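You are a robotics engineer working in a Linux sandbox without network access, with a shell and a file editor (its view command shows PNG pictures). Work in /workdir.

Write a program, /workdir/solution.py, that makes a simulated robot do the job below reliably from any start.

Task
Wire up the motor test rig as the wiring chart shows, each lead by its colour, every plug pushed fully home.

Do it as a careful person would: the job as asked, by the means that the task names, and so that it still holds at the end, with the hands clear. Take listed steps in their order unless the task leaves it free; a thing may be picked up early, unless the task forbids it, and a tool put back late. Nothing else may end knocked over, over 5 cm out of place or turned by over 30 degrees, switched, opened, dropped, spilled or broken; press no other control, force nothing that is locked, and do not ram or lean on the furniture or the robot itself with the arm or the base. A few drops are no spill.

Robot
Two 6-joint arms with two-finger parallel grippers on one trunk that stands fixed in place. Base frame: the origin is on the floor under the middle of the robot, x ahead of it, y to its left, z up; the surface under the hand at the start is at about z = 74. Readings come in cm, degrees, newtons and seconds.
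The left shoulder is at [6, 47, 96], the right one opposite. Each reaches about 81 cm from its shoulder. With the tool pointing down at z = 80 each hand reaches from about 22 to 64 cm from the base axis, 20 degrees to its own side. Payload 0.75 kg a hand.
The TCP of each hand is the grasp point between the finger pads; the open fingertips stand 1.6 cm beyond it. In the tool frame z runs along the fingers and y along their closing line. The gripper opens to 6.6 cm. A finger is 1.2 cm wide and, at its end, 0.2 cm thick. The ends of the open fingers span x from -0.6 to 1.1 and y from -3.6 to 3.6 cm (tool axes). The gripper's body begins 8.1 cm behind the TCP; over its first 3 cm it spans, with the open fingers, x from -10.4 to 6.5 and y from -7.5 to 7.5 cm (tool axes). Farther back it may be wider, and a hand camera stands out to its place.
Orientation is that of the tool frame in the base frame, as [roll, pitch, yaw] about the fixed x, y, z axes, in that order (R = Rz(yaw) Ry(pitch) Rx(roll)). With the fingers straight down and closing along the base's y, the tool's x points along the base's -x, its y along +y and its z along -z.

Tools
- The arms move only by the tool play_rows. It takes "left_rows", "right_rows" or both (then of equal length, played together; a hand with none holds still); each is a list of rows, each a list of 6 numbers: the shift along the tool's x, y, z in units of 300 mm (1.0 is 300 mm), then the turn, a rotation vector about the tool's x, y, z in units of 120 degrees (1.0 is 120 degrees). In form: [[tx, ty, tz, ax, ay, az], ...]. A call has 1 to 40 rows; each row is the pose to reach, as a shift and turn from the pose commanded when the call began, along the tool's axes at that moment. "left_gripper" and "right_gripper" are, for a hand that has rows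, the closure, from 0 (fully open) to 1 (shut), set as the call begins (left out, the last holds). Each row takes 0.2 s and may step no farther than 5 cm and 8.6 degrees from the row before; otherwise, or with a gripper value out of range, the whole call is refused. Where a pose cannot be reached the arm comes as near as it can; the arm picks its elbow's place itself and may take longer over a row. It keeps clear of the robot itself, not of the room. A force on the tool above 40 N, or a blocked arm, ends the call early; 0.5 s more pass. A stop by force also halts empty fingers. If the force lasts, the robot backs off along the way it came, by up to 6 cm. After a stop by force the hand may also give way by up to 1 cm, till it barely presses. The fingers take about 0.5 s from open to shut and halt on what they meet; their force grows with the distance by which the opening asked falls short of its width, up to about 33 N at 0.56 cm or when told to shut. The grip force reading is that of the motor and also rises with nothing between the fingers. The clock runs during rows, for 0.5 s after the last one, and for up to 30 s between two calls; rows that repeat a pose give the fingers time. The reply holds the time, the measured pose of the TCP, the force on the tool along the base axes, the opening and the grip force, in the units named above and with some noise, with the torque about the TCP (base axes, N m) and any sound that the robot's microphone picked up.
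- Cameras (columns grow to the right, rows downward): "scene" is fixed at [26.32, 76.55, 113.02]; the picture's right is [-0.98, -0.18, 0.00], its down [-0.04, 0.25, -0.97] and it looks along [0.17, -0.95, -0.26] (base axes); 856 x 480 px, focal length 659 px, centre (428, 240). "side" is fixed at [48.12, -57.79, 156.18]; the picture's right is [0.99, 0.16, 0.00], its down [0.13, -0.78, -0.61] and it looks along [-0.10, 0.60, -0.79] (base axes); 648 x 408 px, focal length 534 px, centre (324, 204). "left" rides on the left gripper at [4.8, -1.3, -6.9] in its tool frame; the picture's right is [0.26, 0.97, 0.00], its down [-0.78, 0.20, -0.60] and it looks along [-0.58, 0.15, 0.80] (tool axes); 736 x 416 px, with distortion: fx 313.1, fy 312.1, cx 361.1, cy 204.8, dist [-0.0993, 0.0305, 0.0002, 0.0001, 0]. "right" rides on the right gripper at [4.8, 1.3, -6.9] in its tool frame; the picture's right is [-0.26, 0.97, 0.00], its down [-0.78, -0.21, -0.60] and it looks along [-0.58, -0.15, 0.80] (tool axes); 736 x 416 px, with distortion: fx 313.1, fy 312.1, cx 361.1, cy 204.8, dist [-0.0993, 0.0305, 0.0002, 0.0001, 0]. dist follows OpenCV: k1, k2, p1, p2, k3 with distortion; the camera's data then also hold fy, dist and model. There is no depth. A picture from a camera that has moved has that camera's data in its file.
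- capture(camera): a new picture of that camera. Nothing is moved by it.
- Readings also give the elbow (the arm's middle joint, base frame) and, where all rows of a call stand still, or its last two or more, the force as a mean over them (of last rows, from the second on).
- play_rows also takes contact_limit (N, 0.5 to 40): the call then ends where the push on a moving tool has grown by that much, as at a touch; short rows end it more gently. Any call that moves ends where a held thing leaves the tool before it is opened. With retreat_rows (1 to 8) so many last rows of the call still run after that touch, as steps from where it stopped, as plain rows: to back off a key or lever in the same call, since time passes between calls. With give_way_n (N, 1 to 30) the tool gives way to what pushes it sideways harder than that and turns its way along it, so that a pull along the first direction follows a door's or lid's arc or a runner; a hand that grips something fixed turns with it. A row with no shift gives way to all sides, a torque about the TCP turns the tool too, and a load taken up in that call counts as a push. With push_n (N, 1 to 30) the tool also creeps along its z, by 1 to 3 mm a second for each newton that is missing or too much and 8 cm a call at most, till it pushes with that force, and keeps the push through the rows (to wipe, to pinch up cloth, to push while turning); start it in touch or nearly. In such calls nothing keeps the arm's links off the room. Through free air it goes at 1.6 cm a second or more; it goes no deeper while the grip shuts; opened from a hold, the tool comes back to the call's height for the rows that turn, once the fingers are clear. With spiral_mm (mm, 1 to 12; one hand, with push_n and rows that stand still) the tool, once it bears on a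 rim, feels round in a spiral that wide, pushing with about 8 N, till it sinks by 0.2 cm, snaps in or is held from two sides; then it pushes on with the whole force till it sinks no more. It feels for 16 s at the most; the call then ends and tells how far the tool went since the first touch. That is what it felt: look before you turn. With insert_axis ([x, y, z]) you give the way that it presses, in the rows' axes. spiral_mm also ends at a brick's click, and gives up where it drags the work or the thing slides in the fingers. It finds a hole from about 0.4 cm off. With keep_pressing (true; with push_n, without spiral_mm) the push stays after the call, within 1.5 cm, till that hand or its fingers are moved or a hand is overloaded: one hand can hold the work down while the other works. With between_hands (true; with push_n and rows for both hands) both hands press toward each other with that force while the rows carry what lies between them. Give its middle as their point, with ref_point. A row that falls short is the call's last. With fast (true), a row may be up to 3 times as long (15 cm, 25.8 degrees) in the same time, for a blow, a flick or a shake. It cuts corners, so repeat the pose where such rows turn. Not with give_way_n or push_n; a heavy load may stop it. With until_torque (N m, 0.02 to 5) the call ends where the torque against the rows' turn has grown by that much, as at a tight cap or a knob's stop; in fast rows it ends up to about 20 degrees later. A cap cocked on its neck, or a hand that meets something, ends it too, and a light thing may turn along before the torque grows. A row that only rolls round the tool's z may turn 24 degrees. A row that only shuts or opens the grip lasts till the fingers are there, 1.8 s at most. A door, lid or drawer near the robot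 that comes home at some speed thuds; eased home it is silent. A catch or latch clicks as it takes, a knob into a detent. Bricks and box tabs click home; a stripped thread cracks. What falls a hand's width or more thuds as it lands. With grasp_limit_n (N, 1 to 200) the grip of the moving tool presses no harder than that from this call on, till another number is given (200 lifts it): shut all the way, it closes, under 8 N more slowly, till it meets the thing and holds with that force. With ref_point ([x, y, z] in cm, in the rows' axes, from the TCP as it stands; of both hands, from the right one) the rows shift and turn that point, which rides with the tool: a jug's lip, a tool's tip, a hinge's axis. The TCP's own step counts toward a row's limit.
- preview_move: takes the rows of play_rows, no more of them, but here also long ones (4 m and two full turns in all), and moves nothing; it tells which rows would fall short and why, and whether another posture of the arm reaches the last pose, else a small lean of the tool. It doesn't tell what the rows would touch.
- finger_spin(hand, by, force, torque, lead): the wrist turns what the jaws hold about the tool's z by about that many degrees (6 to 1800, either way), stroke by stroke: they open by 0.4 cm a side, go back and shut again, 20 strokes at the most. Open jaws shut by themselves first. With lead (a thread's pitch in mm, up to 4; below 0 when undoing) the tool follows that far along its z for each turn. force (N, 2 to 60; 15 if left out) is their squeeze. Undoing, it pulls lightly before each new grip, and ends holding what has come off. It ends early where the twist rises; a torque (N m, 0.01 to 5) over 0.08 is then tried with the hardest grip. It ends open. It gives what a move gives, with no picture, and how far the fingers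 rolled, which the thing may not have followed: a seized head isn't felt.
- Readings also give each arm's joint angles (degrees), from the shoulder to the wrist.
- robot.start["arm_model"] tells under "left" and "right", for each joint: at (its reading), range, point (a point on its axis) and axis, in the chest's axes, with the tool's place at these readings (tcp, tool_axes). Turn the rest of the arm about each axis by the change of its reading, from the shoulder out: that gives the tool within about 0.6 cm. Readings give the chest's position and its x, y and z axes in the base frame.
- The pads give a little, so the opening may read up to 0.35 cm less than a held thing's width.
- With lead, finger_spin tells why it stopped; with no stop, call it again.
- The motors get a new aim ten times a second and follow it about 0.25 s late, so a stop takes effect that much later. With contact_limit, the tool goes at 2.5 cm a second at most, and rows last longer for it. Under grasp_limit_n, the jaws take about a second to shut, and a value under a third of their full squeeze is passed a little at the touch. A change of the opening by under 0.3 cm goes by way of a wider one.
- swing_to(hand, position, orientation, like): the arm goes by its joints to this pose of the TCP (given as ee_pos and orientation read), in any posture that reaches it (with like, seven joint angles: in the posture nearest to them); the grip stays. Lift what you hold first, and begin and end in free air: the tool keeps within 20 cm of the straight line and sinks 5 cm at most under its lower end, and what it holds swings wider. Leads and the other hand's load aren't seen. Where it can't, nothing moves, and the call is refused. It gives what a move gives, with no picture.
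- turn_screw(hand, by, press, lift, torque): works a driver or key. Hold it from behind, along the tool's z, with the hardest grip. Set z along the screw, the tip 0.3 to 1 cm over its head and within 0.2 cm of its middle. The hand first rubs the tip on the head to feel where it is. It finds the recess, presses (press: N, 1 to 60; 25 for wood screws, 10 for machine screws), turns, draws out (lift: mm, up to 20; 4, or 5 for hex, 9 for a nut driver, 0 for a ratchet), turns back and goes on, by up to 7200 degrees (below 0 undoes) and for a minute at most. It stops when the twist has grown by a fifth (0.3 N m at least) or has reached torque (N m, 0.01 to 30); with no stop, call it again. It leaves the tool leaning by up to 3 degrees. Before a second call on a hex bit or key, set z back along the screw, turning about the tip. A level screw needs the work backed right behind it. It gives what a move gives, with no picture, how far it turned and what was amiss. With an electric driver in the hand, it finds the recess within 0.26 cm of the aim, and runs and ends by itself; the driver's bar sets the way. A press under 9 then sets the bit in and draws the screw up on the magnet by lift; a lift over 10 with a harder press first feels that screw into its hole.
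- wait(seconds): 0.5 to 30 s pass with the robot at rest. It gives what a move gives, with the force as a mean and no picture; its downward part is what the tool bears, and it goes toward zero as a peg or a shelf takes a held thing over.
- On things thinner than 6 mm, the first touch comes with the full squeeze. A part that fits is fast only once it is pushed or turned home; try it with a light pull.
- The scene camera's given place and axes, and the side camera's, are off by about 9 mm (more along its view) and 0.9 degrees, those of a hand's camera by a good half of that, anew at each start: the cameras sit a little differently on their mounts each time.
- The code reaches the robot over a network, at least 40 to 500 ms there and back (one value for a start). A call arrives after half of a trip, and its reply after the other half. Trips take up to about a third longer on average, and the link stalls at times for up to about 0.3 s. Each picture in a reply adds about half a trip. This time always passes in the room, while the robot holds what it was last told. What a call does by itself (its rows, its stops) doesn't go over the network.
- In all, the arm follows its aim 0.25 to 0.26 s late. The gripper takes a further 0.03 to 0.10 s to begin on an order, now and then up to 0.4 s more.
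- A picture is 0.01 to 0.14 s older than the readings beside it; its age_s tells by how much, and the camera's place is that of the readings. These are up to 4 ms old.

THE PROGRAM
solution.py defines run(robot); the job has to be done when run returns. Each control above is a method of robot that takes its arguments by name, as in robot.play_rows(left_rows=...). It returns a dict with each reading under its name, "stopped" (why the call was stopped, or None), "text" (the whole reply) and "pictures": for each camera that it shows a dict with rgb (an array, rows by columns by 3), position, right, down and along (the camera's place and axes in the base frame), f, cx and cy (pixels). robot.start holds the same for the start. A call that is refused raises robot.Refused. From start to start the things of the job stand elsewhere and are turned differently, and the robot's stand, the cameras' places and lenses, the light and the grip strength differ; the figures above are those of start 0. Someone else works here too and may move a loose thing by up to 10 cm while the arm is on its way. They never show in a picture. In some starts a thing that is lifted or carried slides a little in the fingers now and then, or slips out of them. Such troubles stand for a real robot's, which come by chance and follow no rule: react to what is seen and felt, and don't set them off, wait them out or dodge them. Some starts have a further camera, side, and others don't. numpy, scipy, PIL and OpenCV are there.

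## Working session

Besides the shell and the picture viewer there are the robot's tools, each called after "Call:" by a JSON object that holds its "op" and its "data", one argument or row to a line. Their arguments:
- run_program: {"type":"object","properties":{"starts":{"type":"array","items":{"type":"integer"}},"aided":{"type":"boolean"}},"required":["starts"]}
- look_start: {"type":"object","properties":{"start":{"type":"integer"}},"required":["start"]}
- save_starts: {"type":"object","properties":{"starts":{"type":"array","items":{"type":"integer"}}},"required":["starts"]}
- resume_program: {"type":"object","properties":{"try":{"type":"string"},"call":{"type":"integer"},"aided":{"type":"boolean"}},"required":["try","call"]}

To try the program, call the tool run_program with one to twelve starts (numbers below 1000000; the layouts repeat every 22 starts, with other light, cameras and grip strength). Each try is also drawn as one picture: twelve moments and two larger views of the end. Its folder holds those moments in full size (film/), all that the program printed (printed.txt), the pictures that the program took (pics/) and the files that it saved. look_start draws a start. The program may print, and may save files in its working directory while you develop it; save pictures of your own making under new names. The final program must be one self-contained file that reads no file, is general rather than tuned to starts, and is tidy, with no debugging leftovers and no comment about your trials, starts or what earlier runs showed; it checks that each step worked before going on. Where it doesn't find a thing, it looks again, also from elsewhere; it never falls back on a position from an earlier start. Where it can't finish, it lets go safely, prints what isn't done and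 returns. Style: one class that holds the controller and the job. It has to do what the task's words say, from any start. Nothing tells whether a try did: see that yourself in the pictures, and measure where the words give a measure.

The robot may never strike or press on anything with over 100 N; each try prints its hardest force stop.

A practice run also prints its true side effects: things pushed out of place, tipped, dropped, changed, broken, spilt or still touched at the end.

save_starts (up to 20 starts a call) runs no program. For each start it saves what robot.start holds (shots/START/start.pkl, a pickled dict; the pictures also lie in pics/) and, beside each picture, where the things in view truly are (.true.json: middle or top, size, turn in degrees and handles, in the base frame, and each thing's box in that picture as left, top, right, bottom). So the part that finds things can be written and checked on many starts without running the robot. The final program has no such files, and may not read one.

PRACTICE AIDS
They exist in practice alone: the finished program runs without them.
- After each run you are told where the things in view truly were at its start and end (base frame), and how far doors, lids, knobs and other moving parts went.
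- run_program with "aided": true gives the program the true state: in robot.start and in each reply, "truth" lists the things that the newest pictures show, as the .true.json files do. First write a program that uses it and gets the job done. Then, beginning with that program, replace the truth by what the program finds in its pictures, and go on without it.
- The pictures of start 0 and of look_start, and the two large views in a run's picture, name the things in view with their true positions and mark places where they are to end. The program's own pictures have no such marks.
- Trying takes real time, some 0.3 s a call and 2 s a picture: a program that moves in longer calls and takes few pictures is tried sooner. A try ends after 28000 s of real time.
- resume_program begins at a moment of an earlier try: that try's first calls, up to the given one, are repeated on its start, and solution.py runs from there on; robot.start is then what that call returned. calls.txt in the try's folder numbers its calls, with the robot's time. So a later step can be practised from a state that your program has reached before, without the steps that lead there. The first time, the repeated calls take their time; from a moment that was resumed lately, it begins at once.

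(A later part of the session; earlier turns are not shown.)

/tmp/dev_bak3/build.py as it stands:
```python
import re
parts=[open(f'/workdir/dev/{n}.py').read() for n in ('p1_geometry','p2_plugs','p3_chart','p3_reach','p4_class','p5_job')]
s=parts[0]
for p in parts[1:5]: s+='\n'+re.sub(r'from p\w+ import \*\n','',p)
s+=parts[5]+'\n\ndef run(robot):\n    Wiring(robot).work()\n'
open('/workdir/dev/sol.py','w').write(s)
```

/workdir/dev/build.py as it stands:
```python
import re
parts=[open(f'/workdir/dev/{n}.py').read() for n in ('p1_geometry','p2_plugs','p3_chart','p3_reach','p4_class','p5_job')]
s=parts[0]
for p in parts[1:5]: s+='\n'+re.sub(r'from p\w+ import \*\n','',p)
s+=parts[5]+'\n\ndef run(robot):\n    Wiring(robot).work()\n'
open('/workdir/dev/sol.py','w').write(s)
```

```bash
cd /workdir; python3 dev/build.py; wc -l dev/*.py; cat solution.py; cat dev/p1_geometry.py
```

```text
    51 dev/ba0.py
     6 dev/build.py
    13 dev/c1.py
    10 dev/c2.py
    20 dev/cal1.py
    26 dev/cal2.py
    34 dev/cal3.py
    20 dev/common.py
    15 dev/dbg.py
    11 dev/draw.py
    15 dev/drift.py
    17 dev/e1.py
    12 dev/e2.py
    12 dev/e3.py
     6 dev/e4.py
    14 dev/fin0.py
    20 dev/fin1.py
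    69 dev/fin2.py
    13 dev/fr.py
    13 dev/fr2.py
    23 dev/fr3.py
    25 dev/fr4.py
    18 dev/fr5.py
    22 dev/g1.py
    13 dev/g2.py
    18 dev/g3.py
    21 dev/g4.py
    16 dev/g5.py
    21 dev/g6.py
    20 dev/h1.py
     7 dev/h2.py
    12 dev/k1.py
    55 dev/kin.py
    33 dev/lag1.py
    13 dev/m1.py
    18 dev/m2.py
    15 dev/mont.py
    14 dev/off1.py
    25 dev/off2.py
    37 dev/off3.py
   397 dev/p1_geometry.py
   176 dev/p2_base.py
   215 dev/p2_plugs.py
    69 dev/p3_chart.py
    58 dev/p3_reach.py
   359 dev/p4_class.py
   406 dev/p5_job.py
    53 dev/pl1.py
    10 dev/pl2.py
    10 dev/prof.py
    18 dev/sh1.py
    42 dev/sh2.py
    19 dev/sh3.py
    15 dev/sheet.py
    38 dev/show.py
  1507 dev/sol.py
    16 dev/stats.py
    15 dev/t1.py
   100 dev/trk.py
   134 dev/wrap.py
    10 dev/x1.py
    25 dev/x2.py
    24 dev/x3.py
    12 dev/x4.py
     7 dev/z1.py
  4558 total
import sys; sys.path.insert(0,'/workdir/dev')
import wrap, sol, numpy as np
class Clumsy(sol.Wiring):
    """Practice only: lets a carried plug go now and then, to exercise the recovery."""
    rng=None; drops=0
    def move(s,hand,path,pace,opening=None):
        s.rng=s.rng or np.random.default_rng(int(abs(s.reading['left_ee_pos'][0])*1000))
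        far=s.held and sol.apart(s.tool(hand),s.tool_at(hand,path[-1]))>3.5 and s.held.origin is not None
        if far and s.drops<3 and s.rng.random()<0.09:
            s.drops+=1
            c=s.lead(hand,s.paced(hand,path,pace)); c=c[:s.rng.integers(1,len(c)+1)]
            s.play(hand,c); held,s.held=s.held,None
            s.out('DROP',held.colour,(s.tool(hand)@held.pose)[:3,3])
            s.set_fingers(hand,2.0); s.set_fingers(hand,0)
            raise RuntimeError('dropped')
        super().move(hand,path,pace,opening)
def run(robot):
    wrap.debug(robot,cls=Clumsy,limit=750)
"""Wire up the motor test rig as its wiring chart shows.

Lengths are in cm and joint angles in degrees. The rig frame has its origin in the middle of the
board's top, x toward the instruments, y to the left and z up. A plug's frame has its origin in
the middle of the barrel and x along the pin.
"""
from itertools import product
from types import SimpleNamespace

import cv2
import numpy as np
from numpy.linalg import inv, norm
from scipy.optimize import linear_sum_assignment
from scipy.spatial.transform import Rotation

# The rig's dimensions.
FACE_X, SOCKET_Z, SOCKET_R = 6.5, 3.9, 0.84
SOCKETS = {"supply -": 30.1, "supply +": 24.5, "ammeter IN": 13.9, "ammeter OUT": 8.7,
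           "motor +": 0.0, "motor -": -4.8, "motor S+": -9.6, "motor S-": -14.4,
           "voltmeter +": -23.6, "voltmeter -": -28.8}
FACES = [(27.3, 7.11, 10.5, True), (11.3, 5.36, 10.5, True),  # middle, half width, top, display
         (-7.2, 9.62, 6.7, False), (-26.2, 5.36, 10.5, True)]
BOARD_FRONT, BOARD_SIDE, BOARD_HEIGHT = -16.5, 37.7, 1.4

# The plug's dimensions, along its x axis.
BARREL_R, BARREL_HALF, FRONT_BEVEL, REAR_BEVEL = 0.585, 1.34, 0.03, 0.18
SLEEVE_END, SLEEVE_R, PIN_END, TIP_R = -2.14, (0.26, 0.39), 3.11, 0.185
PIN_TIP = np.array([PIN_END, 0, 0])

# The robot's dimensions.
HANDS = ("left", "right")
SIDE = {"left": 1, "right": -1}
SHOULDER = {"left": np.array([6.0, 47.0, 96.0]), "right": np.array([6.0, -47.0, 96.0])}
UPPER_ARM, FOREARM, HAND_LENGTH = 30.594, 30.0, 20.0
FULL_OPENING = 6.6
FINGER_END = np.array([[-0.10, 0, 1.42], [0.88, 0, 1.42], [0.88, 0.18, 1.42], [-0.10, 0.18, 1.42]])
FINGER_ROOT = np.array([[-1.5, 0.38, -2.5], [1.67, 0.38, -2.5], [1.67, 1.91, -2.5], [-1.5, 1.91, -2.5]])


# ---------------------------------------------------------------------------------- geometry

def turn(axis, degrees):
    """Rotation about the x (0), y (1) or z (2) axis; the angle may be an array."""
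    angle = np.radians(degrees)
    i, j = (axis + 1) % 3, (axis + 2) % 3
    rot = np.zeros(np.shape(angle) + (3, 3))
    rot[..., axis, axis] = 1
    rot[..., i, i] = rot[..., j, j] = np.cos(angle)
    rot[..., j, i], rot[..., i, j] = np.sin(angle), -np.sin(angle)
    return rot


def frame(rot=np.eye(3), at=(0, 0, 0)):
    pose = np.zeros(np.broadcast_shapes(np.shape(rot)[:-2], np.shape(at)[:-1]) + (4, 4))
    pose[..., :3, :3], pose[..., :3, 3], pose[..., 3, 3] = rot, at, 1
    return pose


def shift(x=0.0, y=0.0, z=0.0):
    return frame(at=(x, y, z))


def carry(pose, points):
    """Points of a frame in its parent; many poses give one cloud each."""
    at = pose[:3, 3] if pose.ndim == 2 else pose[..., None, :3, 3]
    return points @ np.swapaxes(pose[..., :3, :3], -1, -2) + at


def unit(vectors):
    return vectors / (norm(vectors, axis=-1, keepdims=True) + 1e-12)


def twist_to_pose(twist):
    return frame(Rotation.from_rotvec(twist[..., 3:]).as_matrix(), twist[..., :3])


def pose_to_twist(pose):
    return np.r_[pose[:3, 3], Rotation.from_matrix(pose[:3, :3]).as_rotvec()]


def adjoint(pose):
    """Matrix that takes a twist from the axes of the pose to those of its parent."""
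    rot, at = pose[:3, :3], pose[:3, 3]
    return np.block([[rot, np.cross(at, rot.T).T], [np.zeros((3, 3)), rot]])


def spread(cm, degrees):
    """Covariance of a twist with these standard deviations."""
    return np.diag(np.r_[np.ones(3) * cm, np.radians(np.ones(3) * degrees)] ** 2)


def tool_rotation(yaw, pitch, roll=0.0):
    """Fingers down, tipped forward by pitch, rolled about the heading, heading at yaw."""
    return turn(2, yaw) @ turn(0, roll) @ turn(1, -np.asarray(pitch)) @ np.diag([-1.0, 1.0, -1.0])


def links(hand, joints):
    """Frames of the upper arm, the forearm, the rolled forearm and the hand.

    The joints are the arm's heading, the upper arm's dip, the elbow's bend and the wrist's three.
    """
    heading, dip, bend, roll, pitch, spin = np.moveaxis(joints, -1, 0)
    upper = frame(turn(2, heading) @ turn(1, dip), SHOULDER[hand])
    fore = upper @ frame(turn(1, bend), (UPPER_ARM, 0, 0))
    rolled = fore @ frame(turn(0, roll), (FOREARM, 0, 0))
    return upper, fore, rolled, rolled @ frame(turn(1, pitch) @ turn(0, spin))


def forward(hand, joints):
    """Tool poses in the base frame for one or many sets of joints."""
    return links(hand, joints)[-1] @ frame(turn(1, 90), (HAND_LENGTH, 0, 0))


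def joint_twists(hand, joints):
    """The twist, in the base frame, that a degree of each joint gives."""
    upper, fore, rolled, wrist = links(hand, joints)
    axes = np.array([(0, 0, 1), upper[:3, 1], upper[:3, 1], fore[:3, 0], rolled[:3, 1], wrist[:3, 0]])
    pivots = np.array([link[:3, 3] for link in (upper, upper, fore, wrist, wrist, wrist)])
    return np.radians(np.c_[np.cross(pivots, axes), axes].T)


def inverse(hand, pose):
    """Joints for one or many tool poses; beyond its reach the arm comes out straight."""
    wrist = pose[..., :3, 3] - HAND_LENGTH * pose[..., :3, 2] - SHOULDER[hand]
    x, y, z = np.moveaxis(wrist, -1, 0)
    cosine = (x * x + y * y + z * z - UPPER_ARM ** 2 - FOREARM ** 2) / (2 * UPPER_ARM * FOREARM)
    bend = np.arccos(np.clip(cosine, -1, 1))
    dip = -np.arctan2(z, np.hypot(x, y)) - np.arctan2(FOREARM * np.sin(bend),
                                                      UPPER_ARM + FOREARM * np.cos(bend))
    heading = np.arctan2(y, x)
    fore = turn(2, np.degrees(heading)) @ turn(1, np.degrees(dip + bend))
    rest = np.swapaxes(fore, -1, -2) @ pose[..., :3, :3] @ turn(1, -90)
    return np.degrees(np.stack([heading, dip, bend, np.arctan2(rest[..., 1, 0], -rest[..., 2, 0]),
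                                np.arccos(np.clip(rest[..., 0, 0], -1, 1)),
                                np.arctan2(rest[..., 0, 1], rest[..., 0, 2])], -1))


def nominal_mount(hand):
    """Pose of a hand's camera in the tool frame, as built."""
    side = SIDE[hand]
    rot = [[0.2559 * side, -0.7758, -0.5768], [0.9667, 0.2053 * side, 0.1528 * side], [0, -0.5967, 0.8025]]
    return frame(Rotation.from_matrix(rot).as_matrix(), (4.775, -1.265 * side, -6.975))


# ------------------------------------------------------------------------------ shape models
# An outline is an array of samples: a point, the edge's direction, and the way to its light side.

def straight_edge(start, end, light, count):
    start, end = np.array(start, float), np.array(end, float)
    return [(start + (end - start) * t, unit(end - start), light)
            for t in (np.arange(count) + 0.5) / count]


def rig_outline():
    samples = []

    def rectangle(left, right, bottom, top, inward):
        across, up = round((left - right) / 0.6), round((top - bottom) / 0.6)
        for y, sign in ((left, -inward), (right, inward)):
            samples.extend(straight_edge((FACE_X, y, bottom + 0.2), (FACE_X, y, top - 0.2), (0, sign, 0), up))
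        for z, sign in ((bottom, inward), (top, -inward)):
            samples.extend(straight_edge((FACE_X, left - 0.2, z), (FACE_X, right + 0.2, z), (0, 0, sign), across))

    for middle, half, top, has_display in FACES:
        rectangle(middle + half, middle - half, SOCKET_Z - 3.64, top, 1)
        if has_display:
            rectangle(middle + half - 0.79, middle + half - 6.42, SOCKET_Z + 3.47, SOCKET_Z + 5.71, 1)
    for y, angle in product(SOCKETS.values(), np.arange(24) * np.pi / 12):
        out = np.array([0, np.cos(angle), np.sin(angle)])
        samples.append(((FACE_X, y, SOCKET_Z) + SOCKET_R * out, (0, -out[2], out[1]), out))
    return np.array(samples, float)


def finger_points(points, opening, side):
    """Points of one finger, given with y outward from its tip, in the tool frame."""
    return (np.asarray(points) + (0, opening / 2, 0)) * (1, side, 1)


def finger_outline(hand, opening):
    samples = []
    for side in (1, -1):
        end, root = finger_points(FINGER_END, opening, side), finger_points(FINGER_ROOT, opening, side)
        far = side == SIDE[hand]
        samples += straight_edge(end[2], root[2], (1, side, 0), 18)[2:-2]
        if far or opening > 2.8:
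            samples += straight_edge(end[0], root[0], (-1, 0, 0), 24)[2:-2]
        if far or opening > 5:
            samples += straight_edge(end[0], end[1], (0, 0, 1), 10)[1:-1]
    return np.array(samples, float)


def finger_solids(opening):
    """Point clouds whose convex hulls cover the fingers: a wedge and a knuckle for each."""
    wedge = FINGER_END + (FINGER_ROOT - FINGER_END) * np.linspace(0, 1.35, 8)[:, None, None]
    angle, out = np.meshgrid(np.linspace(0, 2 * np.pi, 48), np.linspace(0, 1, 6))
    z = -4.99 + 1.53 * np.sin(angle)
    knuckle = np.stack([0.09 + 2.6 * np.cos(angle), 0.6 + 2.2 * out - 0.095 * (1 - out) * (z + 4), z], -1)
    return [finger_points(solid.reshape(-1, 3), opening, side) for side in (1, -1) for solid in (wedge, knuckle)]


def plug_outline(poses):
    """Silhouettes of plugs, each in its own frame, for one or many poses in a camera.

    The samples come part by part: each side of the barrel and of the sleeve, then the rims.
    """
    eye = inv(poses)[..., None, :3, 3]
    along = np.array([1.0, 0, 0])
    toward = unit(eye * (0, 1, 1))
    across = np.cross(along, toward)
    flank = np.r_[np.linspace(-1.15, 1.2, 8), -1.8, -1.92, -2.04][:, None]
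    radius = np.where(flank < -BARREL_HALF, np.interp(flank, (SLEEVE_END, -BARREL_HALF), SLEEVE_R), BARREL_R)
    parts = []
    for sign in (1, -1):
        points = flank * along + sign * radius * across
        parts.append((points, points * 0 + along, points * 0 + sign * across))
    for sign, bevel, angles in ((1, FRONT_BEVEL, np.linspace(20, 160, 8)), (-1, REAR_BEVEL, (18, 28, 38, 46, 134, 142, 152, 162))):
        end, arc = sign * (BARREL_HALF - bevel), np.radians(angles)[:, None]
        radial = np.cos(arc) * across - np.sin(arc) * toward * np.sign(sign * (eye[..., :1] - end))
        points, tangent = end * along + (BARREL_R - bevel) * radial, np.cross(along, radial)
        outward = unit(np.cross(tangent, points - eye))
        outward *= sign * np.sign(outward[..., :1])
        parts.append((points + bevel * outward, tangent, outward))
    return np.concatenate([np.stack(part, -2) for part in parts], -3)


def pin_outline(pose):
    """Silhouette of a plug's pin, whose tip is taken as a ball, for a pose in a camera."""
    middle = np.array([PIN_END - TIP_R - 0.04, 0, 0])
    sight = unit(inv(pose)[:3, 3] - middle)
    across = unit(np.cross((1, 0, 0), sight))
    arc = np.radians(np.linspace(10, 170, 7))[:, None]
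    outward = np.cos(arc) * across + np.sin(arc) * np.cross(sight, across)
    return np.stack([middle + TIP_R * outward, np.cross(sight, outward), outward], 1)


def plug_solid(rear=SLEEVE_END):
    """Point cloud whose convex hull covers a plug."""
    angle = np.arange(12) * np.pi / 6
    rings = [(rear, SLEEVE_R[0]), (-BARREL_HALF, BARREL_R), (BARREL_HALF, BARREL_R)]
    return np.vstack([np.c_[angle * 0 + x, r * np.cos(angle), r * np.sin(angle)] for x, r in rings])


# ----------------------------------------------------------------------------------- pictures

def make_view(picture):
    colour = cv2.GaussianBlur(picture["rgb"].astype("f4"), (0, 0), 0.6)
    grey = colour.mean(2)
    return SimpleNamespace(
        colour=colour, grey=grey, signal=grey, ceiling=0.25, hidden=np.zeros(colour.shape[:2], "u1"),
        size=np.array(colour.shape[1::-1]), centre=np.array([picture["cx"], picture["cy"]]),
        focal=np.array([picture["f"], picture.get("fy", picture["f"])]),
        distortion=np.array(picture.get("dist", np.zeros(5)), float))


def project(view, points):
    """Pixels of points that are given in the camera's frame."""
    flat = points[..., :2] / np.maximum(points[..., 2:], 0.3)
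    r2 = (flat * flat).sum(-1, keepdims=True)
    flat = flat * (1 + view.distortion[0] * r2 + view.distortion[1] * r2 * r2)
    return np.clip(flat * view.focal + view.centre, -3000, 3000)


def sight_line(view, pixel):
    """Direction, in the camera's frame, in which a pixel looks."""
    distorted = flat = (np.asarray(pixel) - view.centre) / view.focal
    for _ in range(8):
        r2 = flat @ flat
        flat = distorted / (1 + view.distortion[0] * r2 + view.distortion[1] * r2 * r2)
    return unit(np.r_[flat, 1])


def sample(image, pixels, outside=0, method=cv2.INTER_LINEAR):
    grid = pixels.reshape(len(pixels), -1, 2).astype("f4")
    values = cv2.remap(image, grid[..., 0], grid[..., 1], method, borderValue=outside)
    return values.reshape(pixels.shape[:-1] + image.shape[2:])


def visible(view, pixels):
    inside = ((pixels > 1) & (pixels < view.size - 2)).all(-1)
    return inside & (sample(view.hidden, pixels, 1, cv2.INTER_NEAREST) == 0)


def cover(view, solids, margin):
    """Mask of the convex solids, which are point clouds in the camera's frame."""
    mask = np.zeros_like(view.hidden)
    for points in solids:
        points = points[points[:, 2] > 0.3]
        if len(points) > 2:
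            cv2.fillConvexPoly(mask, cv2.convexHull((project(view, points) * 16).astype("i4")), 1, shift=4)
    return cv2.dilate(mask, cv2.getStructuringElement(cv2.MORPH_ELLIPSE, (2 * margin + 1,) * 2))


def project_outline(view, pose, outline):
    """Pixels and normals of an outline at a pose in the camera, and which samples are usable."""
    points = carry(pose, outline[:, 0])
    pixels = project(view, points)
    along, light = (project(view, points + 0.02 * outline[:, k] @ pose[:3, :3].T) - pixels for k in (1, 2))
    normals = unit(along)[:, ::-1] * (-1, 1)
    width = (light * normals).sum(1) / 0.02
    usable = (points[:, 2] > 2) & (norm(points[:, :2], axis=1) < 1.8 * points[:, 2]) & (np.abs(width) > 2.5)
    return pixels, normals * np.sign(width)[:, None], usable


def edge_slopes(view, pose, points, normals):
    """How far each edge sample moves along its normal with a twist of the object."""
    placed = carry(pose, points)
    steps = project(view, placed[:, None] + 0.01 * pose[:3, :3].T) - project(view, placed)[:, None]
    slopes = (steps * normals[:, None]).sum(2) / 0.01
    return np.c_[slopes, np.cross(points, slopes)]


def find_edges(view, pixels, normals, reach):
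    """Distance along each normal to the best edge within reach, and whether there is one."""
    steps = np.arange(-reach - 2, reach + 2.01, 0.5)
    sideways = normals[:, None, None, ::-1] * (-1, 1) * np.array([-1.2, 0, 1.2])[:, None]
    grid = pixels[:, None, None] + normals[:, None, None] * steps[:, None, None] + sideways
    grey = sample(view.grey, grid).mean(2)
    slope = np.gradient(sample(view.signal, grid).mean(2), axis=1)
    slope = norm(slope, axis=2) if slope.ndim == 3 else slope
    free = visible(view, grid).all(2)
    inner, contrast = slope[:, 4:-4], 2 * slope[:, 4:-4] / (grey[:, 4:-4] + 20)
    peak = (inner >= slope[:, 3:-5]) & (inner > slope[:, 5:-3]) & (contrast > 0.03)
    peak &= free[:, 2:-6] & free[:, 4:-4] & free[:, 6:-2]
    score = peak * np.minimum(contrast, view.ceiling) * np.exp(-0.5 * (steps[4:-4] / reach) ** 2)
    best = score.argmax(1) + 4
    before, top, after = (slope[np.arange(len(best)), best + k] for k in (-1, 0, 1))
    fraction = 0.25 * (before - after) / np.minimum(before - 2 * top + after, -1e-6)
    return steps[best] + fraction, score.max(1) > 0


def fit_outline(view, outline, prior, covariance, reaches, start=None):
    """Pose of an object in the camera that lays its outline on the picture's edges.

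    The outline may be a function of the pose. Twists are taken in the object's own axes.
    """
    pose, stiffness = prior if start is None else start, inv(covariance)
    for reach in reaches:
        samples = outline(pose) if callable(outline) else outline
        pixels, normals, usable = project_outline(view, pose, samples)
        seen = np.flatnonzero(usable & visible(view, pixels))
        if len(seen) < 4:
            return SimpleNamespace(pose=prior, information=np.zeros((6, 6)), matched=0, share=0.0)
        errors, found = find_edges(view, pixels[seen], normals[seen], reach)
        used, errors = seen[found], errors[found]
        slopes = edge_slopes(view, pose, samples[used, 0], normals[used])
        pull, step, scale = stiffness @ pose_to_twist(inv(pose) @ prior), np.zeros(6), reach / 4
        for _ in range(6):
            weights = (1 + ((errors - slopes @ step) / scale) ** 2) ** -2 / (1.5 * scale) ** 2
            information = slopes.T @ (slopes * weights[:, None])
            step = np.linalg.solve(stiffness + information, pull + slopes.T @ (weights * errors))
        pose = pose @ twist_to_pose(step)
    matched = int((np.abs(errors - slopes @ step) < 0.8).sum())
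    return SimpleNamespace(pose=pose, information=information, matched=matched, share=matched / len(seen))


def slide_outline(view, outline, poses, reach):
    """Slide the outline over the picture from each pose; the best places, as poses, first."""
    reach = int(reach)
    slopes = [np.clip(cv2.Sobel(np.log(view.grey + 20), -1, k, 1 - k) / 8, -0.15, 0.15) for k in (1, 0)]
    slopes = [np.pad(cv2.GaussianBlur(s * (view.hidden == 0), (0, 0), 1.5), 2 * reach) for s in slopes]
    places = []
    for pose in poses:
        pixels, normals, usable = project_outline(view, pose, outline)
        usable &= ((pixels > 1 - reach) & (pixels < view.size + reach - 1)).all(1)
        if not usable.any():
            continue
        score = np.zeros((2 * reach + 1,) * 2, "f4")
        for (x, y), (nx, ny) in zip(np.round(pixels[usable]).astype(int) + reach, normals[usable].astype("f4")):
            window = np.s_[y:y + 2 * reach + 1, x:x + 2 * reach + 1]
            score += nx * slopes[0][window] + ny * slopes[1][window]
        y, x = np.unravel_index(score.argmax(), score.shape)
        middle = np.clip(pixels[usable].mean(0), 0.2 * view.size, 0.8 * view.size)
        swing = np.cross(sight_line(view, middle), sight_line(view, middle + (x - reach, y - reach)))
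        places.append((score.max(), twist_to_pose(np.r_[0, 0, 0, swing]) @ pose))
    return [pose for _, pose in sorted(places, key=lambda place: -place[0])]


def search_outline(view, outline, prior, doubt):
    """Fit an outline near where it is expected, searching as widely as the doubt asks."""
    pixels, normals, usable = project_outline(view, prior, outline)
    usable &= visible(view, pixels)
    if usable.sum() < 8:
        return SimpleNamespace(pose=prior, information=np.zeros((6, 6)), matched=0, share=0.0)
    slopes = edge_slopes(view, prior, outline[usable, 0], normals[usable])
    sigma = np.sqrt(np.percentile((slopes @ doubt * slopes).sum(1), 80))
    starts, reaches = [prior], (6, 4, 3, 2, 2)
    if sigma > 2.5:
        count = int(min(4 * sigma, 10000 / usable.sum(), 100))
        draws = np.random.default_rng(0).multivariate_normal(np.zeros(6), 2 * doubt, count)
        slid = slide_outline(view, outline, [prior, *(prior @ twist_to_pose(draws))], min(3 * sigma + 4, 60))
        starts += slid[:3 + count // 8]
        reaches = (10, 8) + reaches
    return max((fit_outline(view, outline, prior, doubt, reaches, start) for start in starts),
               key=lambda fit: fit.matched)


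RIG_OUTLINE = rig_outline()
```

```bash
cd /workdir; cat dev/p2_plugs.py dev/p3_chart.py dev/p3_reach.py
```

```text
from p1_geometry import *

# Colours of the leads against the board's grey.
TINTS = {"black": (0.35, 0.35, 0.35), "red": (1.27, 0.45, 0.42), "yellow": (1.48, 1.2, 0.36),
         "green": (0.4, 0.96, 0.55), "blue": (0.4, 0.64, 1.14)}


def in_sight(view, points):
    """Pixels of points in the camera's frame, and which of them the picture shows."""
    pixels = project(view, points)
    ahead = (points[..., 2] > 2) & (norm(points[..., :2], axis=-1) < 1.8 * points[..., 2])
    return pixels, ahead & visible(view, pixels)


def board_grid(step, height, beyond=0):
    x, y = np.meshgrid(np.arange(BOARD_FRONT - beyond, FACE_X + 0.5, step),
                       np.arange(-BOARD_SIDE - beyond, BOARD_SIDE + beyond, step))
    return np.stack([x, y, x * 0 + height], -1)


def past_edge(point):
    """How far a point lies beyond the board's front or sides; below 0 over the board."""
    return max(BOARD_FRONT - point[0], abs(point[1]) - BOARD_SIDE)


def board_colour(view, otherwise):
    """The board's colour in a picture, if enough of it shows."""
    pixels, seen = in_sight(view, carry(view.rig, board_grid(0.7, 0)))
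    return np.median(sample(view.colour, pixels)[seen], 0) if seen.sum() > 40 else otherwise


def chroma(colours):
    level = colours.mean(-1, keepdims=True)
    return (colours - level) / (level + 0.15)


def likeness(colours, name):
    """How much colours, given against the board's, look like a lead's: about 1 on it, 0 off it."""
    found = chroma(colours)
    if name == "black":
        return np.clip(-np.log(colours.mean(-1) + 0.05), 0, np.maximum(2.6 - 12 * norm(found, axis=-1), 0.35))
    wanted = chroma(np.array(TINTS[name], "f4"))
    along = found @ wanted / (wanted @ wanted)
    return np.clip(along - norm(found / norm(wanted) - along[..., None] * unit(wanted), axis=-1), 0, 1)


def tinted(view, name):
    """The view with one lead's colour as its only dark thing."""
    like = likeness(view.colour / view.white, name).astype("f4")
    return SimpleNamespace(**{**vars(view), "like": like, "signal": -100 * like, "grey": like * 0 + 80})


def plug_scores(view, poses, reach=0.13, least_seen=0.7):
    """How well a tinted view shows a plug at each pose in the camera, up to 1.

    Pairs of points, just within and just outside the silhouette, are compared part by part.
    """
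    points, _, outward = np.moveaxis(plug_outline(poses), -2, 0)
    step = outward * np.maximum(reach, 1.3 * poses[:, 2, 3] / view.focal[0])[:, None, None]
    pin = np.broadcast_to(np.linspace((2.1, 0, 0), (2.9, 0, 0), 6), (len(poses), 6, 3))
    inner, outer = np.concatenate([points - step, -0.8 * pin], 1), np.concatenate([points + step, pin], 1)
    (inner, inner_seen), (outer, outer_seen) = (in_sight(view, carry(poses, p)) for p in (inner, outer))
    seen = inner_seen & outer_seen
    contrast = np.clip((sample(view.like, inner) - sample(view.like, outer)) / 0.45, -1, 1) * seen
    mean = contrast.sum(1) / np.maximum(seen.sum(1), least_seen * seen.shape[1])
    starts = [0, 8, 11, 19, 22, 30, 38]
    parts = (np.add.reduceat(contrast, starts, 1) + 2 * mean[:, None]) / (np.add.reduceat(seen, starts, 1) + 2)
    return (mean + parts.min(1)) / 2


def climb(scores, pose, cm, degrees, rounds=4):
    """The pose near a given one that scores best, by drawing ever closer around the best draws."""
    random, wide = np.random.default_rng(0), np.sqrt(np.diag(spread(cm, degrees)))
    mean, sigma = np.zeros(6), wide
    for _ in range(rounds):
        twists = mean + sigma * random.standard_normal((250, 6))
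        best = twists[np.argsort(-scores(pose @ twist_to_pose(twists)))[:12]]
        mean, sigma = best.mean(0), 1.2 * best.std(0) + 0.04 * wide
    return pose @ twist_to_pose(mean)


def grid(*axes):
    return np.array(list(product(*axes)), float).T


def thick_places(view):
    """Places and bearings at which a tinted view shows something as thick as a barrel."""
    plane = board_grid(0.2, BARREL_R, 10)
    pixels, seen = in_sight(view, carry(view.rig, plane))
    like = np.where(seen, np.minimum(sample(view.like, pixels), 1), 0.3).astype("f4")
    x, y = np.meshgrid(*[np.arange(-12, 13) * 0.2] * 2)
    bearings, responses = np.arange(0, 180, 15), []
    for angle in np.radians(bearings):
        along, across = x * np.cos(angle) + y * np.sin(angle), y * np.cos(angle) - x * np.sin(angle)
        bands = [(np.abs(along) < 1.2) & (np.abs(across - offset) < 0.27) for offset in (-1.3, -0.3, 0.3, 1.3)]
        means = [cv2.filter2D(like, -1, (band / band.sum()).astype("f4")) for band in bands]
        responses.append(np.minimum(means[1] - means[0], means[2] - means[3]))
    thick, bearing = np.max(responses, 0), bearings[np.argmax(responses, 0)]
    sight = plane - inv(view.rig)[:3, 3]
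    peaks = seen & (thick > 0.15) & (thick == cv2.dilate(thick, np.ones((11, 11))))
    peaks &= (norm(sight, axis=-1) < 42) & (unit(sight)[..., 2] < -0.33)
    boarded, tabled = [], []
    for cell in sorted(zip(*np.nonzero(peaks)), key=lambda cell: -thick[cell]):
        lower = plane[cell] - sight[cell] * BOARD_HEIGHT / sight[cell][2]
        if past_edge(plane[cell]) < 1:
            boarded.append((plane[cell], bearing[cell]))
        if past_edge(lower) > 0:
            tabled.append((lower, bearing[cell]))
    return boarded[:8] + tabled[:3]


def resting(poses, eye, floor):
    """Plugs moved along their sight lines till they rest on the floor, with the lower end if tilted."""
    x, y, z = np.moveaxis(poses[..., :3, 0], -1, 0)
    rise, sight = np.clip(z, -0.28, 0.28), poses[..., :3, 3] - eye
    drop = floor + BARREL_R + BARREL_HALF * np.abs(rise) - eye[2]
    rot = turn(2, np.degrees(np.arctan2(y, x))) @ turn(1, -np.degrees(np.arcsin(rise)))
    return frame(rot, eye + sight * drop[..., None] / sight[..., 2:])


def fit_lying(view, pose):
    """The plug that a tinted view shows best near a pose in the rig frame, flat or propped on a cable.

    The rarer ways to lie, propped or on the table, have to fit better for the same score.
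    """
    eye, on_table = inv(view.rig)[:3, 3], pose[2, 3] < 0

    def placed(poses):
        return view.rig @ resting(poses, eye, -BOARD_HEIGHT * on_table)

    def fitted(pose, propped):
        for cm, degrees, reach in (((0.6, 0.25, 0), 16, 0.18), ((0.25, 0.08, 0), 6, 0.08)):
            pose = climb(lambda poses: plug_scores(view, placed(poses), reach), pose, cm,
                         (0, propped * degrees / 2, degrees), 3)
        pose = placed(pose)
        core, seen = in_sight(view, carry(pose, np.linspace((-1, 0, 0), (1, 0, 0), 9)))
        hollow = np.mean(seen * np.clip(1 - sample(view.like, core) / 0.35, 0, 1))
        score = plug_scores(view, pose[None])[0] - hollow - 0.12 * propped - 0.2 * on_table
        whole = in_sight(view, carry(pose, plug_solid()))[1].mean() > 0.9
        return SimpleNamespace(pose=inv(view.rig) @ pose, score=score, whole=whole)

    fits = [fitted(frame(turn(2, np.degrees(np.arctan2(pose[1, 0], pose[0, 0]))), pose[:3, 3]), False)]
    if 0.45 < fits[0].score < 0.8 and unit(eye - pose[:3, 3])[2] > 0.6:
        fits += [fitted(fits[0].pose, propped) for propped in (False, True)]
    return max(fits, key=lambda fit: fit.score)


def find_plugs(view, name):
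    """Plugs of a colour that lie on the board or on the table beside it, best first."""
    view = tinted(view, name)
    plugs = [fit_lying(view, frame(turn(2, bearing + flip), place))
             for (place, bearing), flip in product(thick_places(view), (0, 180))]
    plugs = sorted((plug for plug in plugs if plug.pose[0, 3] < FACE_X - BARREL_R), key=lambda plug: -plug.score)
    return [plug for k, plug in enumerate(plugs) if all(apart(plug.pose, other.pose) > 2.5 for other in plugs[:k])]


def fit_edges(view, outline, pose, cm, degrees):
    """Fit a plug's outline to edges of any colour."""
    view = SimpleNamespace(**{**vars(view), "signal": view.colour, "ceiling": 0.5})
    return fit_outline(view, outline, pose, spread(cm, degrees), (4, 3, 3, 2, 2))


def find_held(view, name, expected):
    """Pose in the camera, and score, of a gripped plug that may have slid from where it is expected."""
    def outline(pose):
        return np.vstack([plug_outline(pose), pin_outline(pose)])

    tint, pose = tinted(view, name), expected
    for cm, degrees, reach in (((0.45, 0, 0.25), 10, 0.15), ((0.2, 0.02, 0.1), 4, 0.06)):
        pose = climb(lambda poses: plug_scores(tint, poses, reach, 0.35), pose, cm, (0, degrees, 0))
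    still = fit_edges(view, outline, expected, (0.13, 0.04, 0.13), (0.01, 2, 0.5))
    slid = fit_edges(view, outline, pose, (0.3, 0.04, 0.3), (0.01, 6, 0.5))
    fit = slid if slid.share > still.share + 0.13 else still
    return fit.pose, (fit.share + plug_scores(tint, fit.pose[None], 0.13, 0.35)[0]) / 2


def find_seated(view, name, socket):
    """Depth of the pin, and score, of the plug that sticks in a socket."""
    tint, pose = tinted(view, name), view.rig @ at_socket(socket, 1.4)
    if name == "black":
        angle = np.arange(12) * np.pi / 6
        ring = (FACE_X, SOCKETS[socket], SOCKET_Z) + SOCKET_R * np.c_[0 * angle, np.cos(angle), np.sin(angle)]
        tint.hidden = view.hidden | cover(view, [carry(view.rig, ring)], 2)
    for cm, degrees, reach in (((0.4, 0.08, 0.01), (0, 0.7, 3), 0.15), ((0.15, 0.04, 0.01), (0, 0.5, 1.5), 0.06)):
        pose = climb(lambda poses: plug_scores(tint, poses, reach, 0.5), pose, cm, degrees)
    fit = fit_edges(view, plug_outline, pose, (0.2, 0.03, 0.015), (0.01, 0.7, 1))
    return pin_depth(inv(view.rig) @ fit.pose), plug_scores(tint, pose[None], 0.13, 0.5)[0]


def room_beside(view, plug):
    """How far from a lying plug's axis the board is free of leads, on its left and on its right."""
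    widths = np.arange(0.85, 2.3, 0.05)
    side, out, along = np.meshgrid((1, -1), widths, (-0.7, -0.3, 0.1, 0.5), indexing="ij")
    pixels, seen = in_sight(view, carry(view.rig @ plug, np.stack([along, side * out, 0 * out], -1)))
    colours = sample(view.colour, pixels) / view.white
    taken = seen & np.any([likeness(colours, name) > (0.75 if name == "black" else 0.5) for name in TINTS], 0)
    return np.where(taken.any(2), widths, widths[-1]).min(1)


def pin_depth(pose):
    return pose[0, 3] + PIN_END - FACE_X


def at_socket(socket, depth, roll=0.0):
    """Pose of a plug whose pin is that deep in a socket (in front of it, below 0)."""
    at = np.multiply.outer(depth, (1, 0, 0)) + (FACE_X - PIN_END, SOCKETS[socket], SOCKET_Z)
    return frame(turn(0, roll), at)


def apart(pose, other):
    return norm(pose[:3, 3] - other[:3, 3])


def alike(pose, other):
    return apart(pose, other) < 1.5 and pose[:3, 0] @ other[:3, 0] > np.cos(np.radians(20))
from p2_plugs import *

# The chart's sheet: its terminals, in the order of the sockets, and the boxes drawn around them.
TERMINALS = (19.73, 15.91, 8.73, 5.25, -0.64, -3.89, -7.18, -10.43, -16.63, -20.15)
TERMINAL_R, BOX_TOP, BOX_BOTTOM = 0.83, 7.26, -1.89
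BOXES = ((22.87, 12.70), (10.85, 3.02), (1.29, -12.32), (-14.55, -22.30))
CHART_AT, CHART_LEAN = np.array([23.0, -6.0, 29.0]), 15
TABLE_Z = 74.0


def yellow_patches(view, camera):
    """Sight lines to the largest yellow patches, in the frame that the camera's pose is given in."""
    free = view.colour[view.hidden == 0]
    white = np.median(free[free.mean(1) >= np.median(free.mean(1))], 0)
    mask = ((likeness(view.colour / white, "yellow") > 0.5) & (view.hidden == 0)).astype("u1")
    mask = cv2.morphologyEx(cv2.morphologyEx(mask, cv2.MORPH_OPEN, np.ones((5, 5))), cv2.MORPH_CLOSE, np.ones((15, 15)))
    _, _, stats, middles = cv2.connectedComponentsWithStats(mask)
    order = 1 + np.argsort(-stats[1:, cv2.CC_STAT_AREA])[:3]
    return [camera[:3, :3] @ sight_line(view, middles[k]) for k in order if stats[k, cv2.CC_STAT_AREA] > 300]


def rig_guesses(view, camera):
    """Poses of the rig, in the base frame, that would put the ammeter's face on a yellow patch."""
    middle, _, top, _ = FACES[1]
    face = np.array([FACE_X, middle, top / 2])
    drop = TABLE_Z + BOARD_HEIGHT + face[2] - camera[2, 3]
    return [frame(at=camera[:3, 3] + line * drop / line[2] - face)
            for line in yellow_patches(view, camera) if line[2] < -0.2]


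def chart_outline():
    samples = []
    for y, angle in product(TERMINALS, np.radians(np.linspace(-45, 225, 10))):
        out = np.array([0, np.cos(angle), np.sin(angle)])
        samples.append(((0, y, 0) + TERMINAL_R * out, (0, -out[2], out[1]), out))
    for left, right in BOXES[1:]:
        for y, sign in ((left, 1), (right, -1)):
            samples += straight_edge((0, y, BOX_BOTTOM + 0.6), (0, y, BOX_TOP - 0.6), (0, sign, 0), 14)
        for z, sign in ((BOX_TOP, 1), (BOX_BOTTOM, -1)):
            samples += straight_edge((0, left - 0.6, z), (0, right + 0.6, z), (0, 0, sign), 14)
    return np.array(samples, float)


def chart_colours(view):
    """The sockets that the chart joins with each colour, or None where it is not plainly seen."""
    camera, darkest = inv(view.rig), view.colour.min(2)
    inked = SimpleNamespace(**{**vars(view), "grey": darkest, "signal": darkest})
    fits = []
    for line in yellow_patches(view, camera):
        patch = camera[:3, 3] + line * (CHART_AT[0] - camera[0, 3]) / max(line[0], 0.1)
        if patch[2] > 15:
            sheet = frame(turn(1, CHART_LEAN), patch) @ shift(0, -np.mean(BOXES[1]), -(BOX_TOP + BOX_BOTTOM) / 2)
            fits.append(search_outline(inked, chart_outline(), view.rig @ sheet, spread((3, 2, 2), (1.5, 4, 4))))
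    fit = max(fits, key=lambda fit: fit.matched, default=None)
    if fit is None or fit.matched < 110 or fit.share < 0.6:
        return None
    across, up = grid(*[np.linspace(-0.35, 0.35, 4)] * 2)
    pixels, seen = in_sight(view, carry(fit.pose, np.array([np.c_[0 * up, y + across, up] for y in TERMINALS])))
    gaps = [(0, (a[1] + b[0]) / 2, z) for a, b in zip(BOXES, BOXES[1:]) for z in (-1, 1, 3, 5)]
    paper, paper_seen = in_sight(view, carry(fit.pose, np.array(gaps)))
    if not seen.all() or not paper_seen.any():
        return None
    inks = np.median(sample(view.colour, pixels), 1) / np.median(sample(view.colour, paper)[paper_seen], 0)
    names = list(TINTS) * 2
    likes = np.array([likeness(inks, name) for name in names])
    rows, terminals = linear_sum_assignment(-likes)
    if likes[rows, terminals].min() < 0.45:
        return None
    return {name: [list(SOCKETS)[k] for row, k in zip(rows, terminals) if names[row] == name] for name in TINTS}
from p2_plugs import *

# Boxes, as lowest and highest corner, that the hands keep clear of: instruments, motor, knobs, wall.
OBSTACLES = [((6.5, 19.9, -2), (16, 34.7, 10.8)), ((6.5, 5.6, -2), (16, 17, 10.8)),
             ((6.5, -17.1, -2), (16, 2.7, 6.9)), ((6.5, -31.9, -2), (16, -20.5, 10.8)),
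             ((8.6, -13.5, 0), (14, -2.1, 12.6)), ((5.2, 21.1, 7.6), (7, 26, 9.6)),
             ((5.2, 6.9, 7.6), (7, 8.9, 9.6)), ((5.2, -30.7, 7.6), (7, -28.7, 9.6)),
             ((14, -200, 13), (200, 200, 200))]
STAND = [((-60, -80, 0), (18, 80, 83.3))]  # in the base frame
GRIPPER_BOXES = [((-2.2, -7.5, -10.4), (2.2, 7.5, -7.4)), ((-11.2, -2.3, -13.6), (-3, 2.3, -9)),
                 ((3, -2.4, -9.6), (6.5, 2.4, -6.8)), ((-3.5, -3.5, -23), (3.5, 3.5, -10))]


def box_edges(low, high):
    points = grid(*(np.linspace(a, b, int((b - a) / 2) + 2) for a, b in zip(low, high))).T
    return points[((points == low) | (points == high)).sum(1) >= 2]


def finger_cloud(opening):
    wedge = FINGER_END + (FINGER_ROOT - FINGER_END) * np.linspace(0, 1.35, 7)[:, None, None]
    knuckle = grid((-2.5, 0, 2.7), (0.7, 2.8), (-4.4, -5.5, -7.4)).T
    return np.vstack([finger_points(np.vstack([*wedge, knuckle]), opening, side) for side in (1, -1)])


def box_gap(clouds, boxes):
    """Least distance from each point cloud to the boxes; below 0 inside them."""
    gaps = []
    for low, high in boxes:
        out = np.maximum(low - clouds, clouds - high)
        gaps.append((norm(np.maximum(out, 0), axis=-1) + np.minimum(out.max(-1), 0)).min(-1))
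    return np.min(gaps, 0)


def excess(amount, scale):
    return (np.maximum(amount, 0) / scale) ** 2


def strain(joints):
    """Cost of arm postures: rising toward a straight elbow or wrist, infinite past the limits."""
    _, dip, bend, roll, pitch, spin = np.moveaxis(joints, -1, 0)
    twist = np.maximum(np.abs(roll), np.abs(spin))
    bad = (dip > -7) | (bend < 20) | (bend > 145) | (pitch < 10) | (pitch > 120) | (twist > 168)
    return np.where(bad, np.inf, excess(55 - bend, 15) + excess(38 - bend, 3) + excess(28 - pitch, 8)
                    + excess(18 - pitch, 2) + excess(twist - 150, 8))


def grip(pitch):
    """Pose of the tool in the frame of the plug that it holds, leaning back by pitch."""
    rot = tool_rotation(0, pitch)
    return frame(rot, np.array([-0.15, 0, 0.1]) - rot @ (0.39, 0, 1.0))


def laying_spots():
    x, y, yaw = grid((-12, -8, -4), np.arange(-28, 29, 4), (-40, 0, 40))
    return frame(turn(2, yaw), np.c_[x, y, 0 * x + BARREL_R])


GRIPPER_BODY = np.vstack([box_edges(*box) for box in GRIPPER_BOXES])
```

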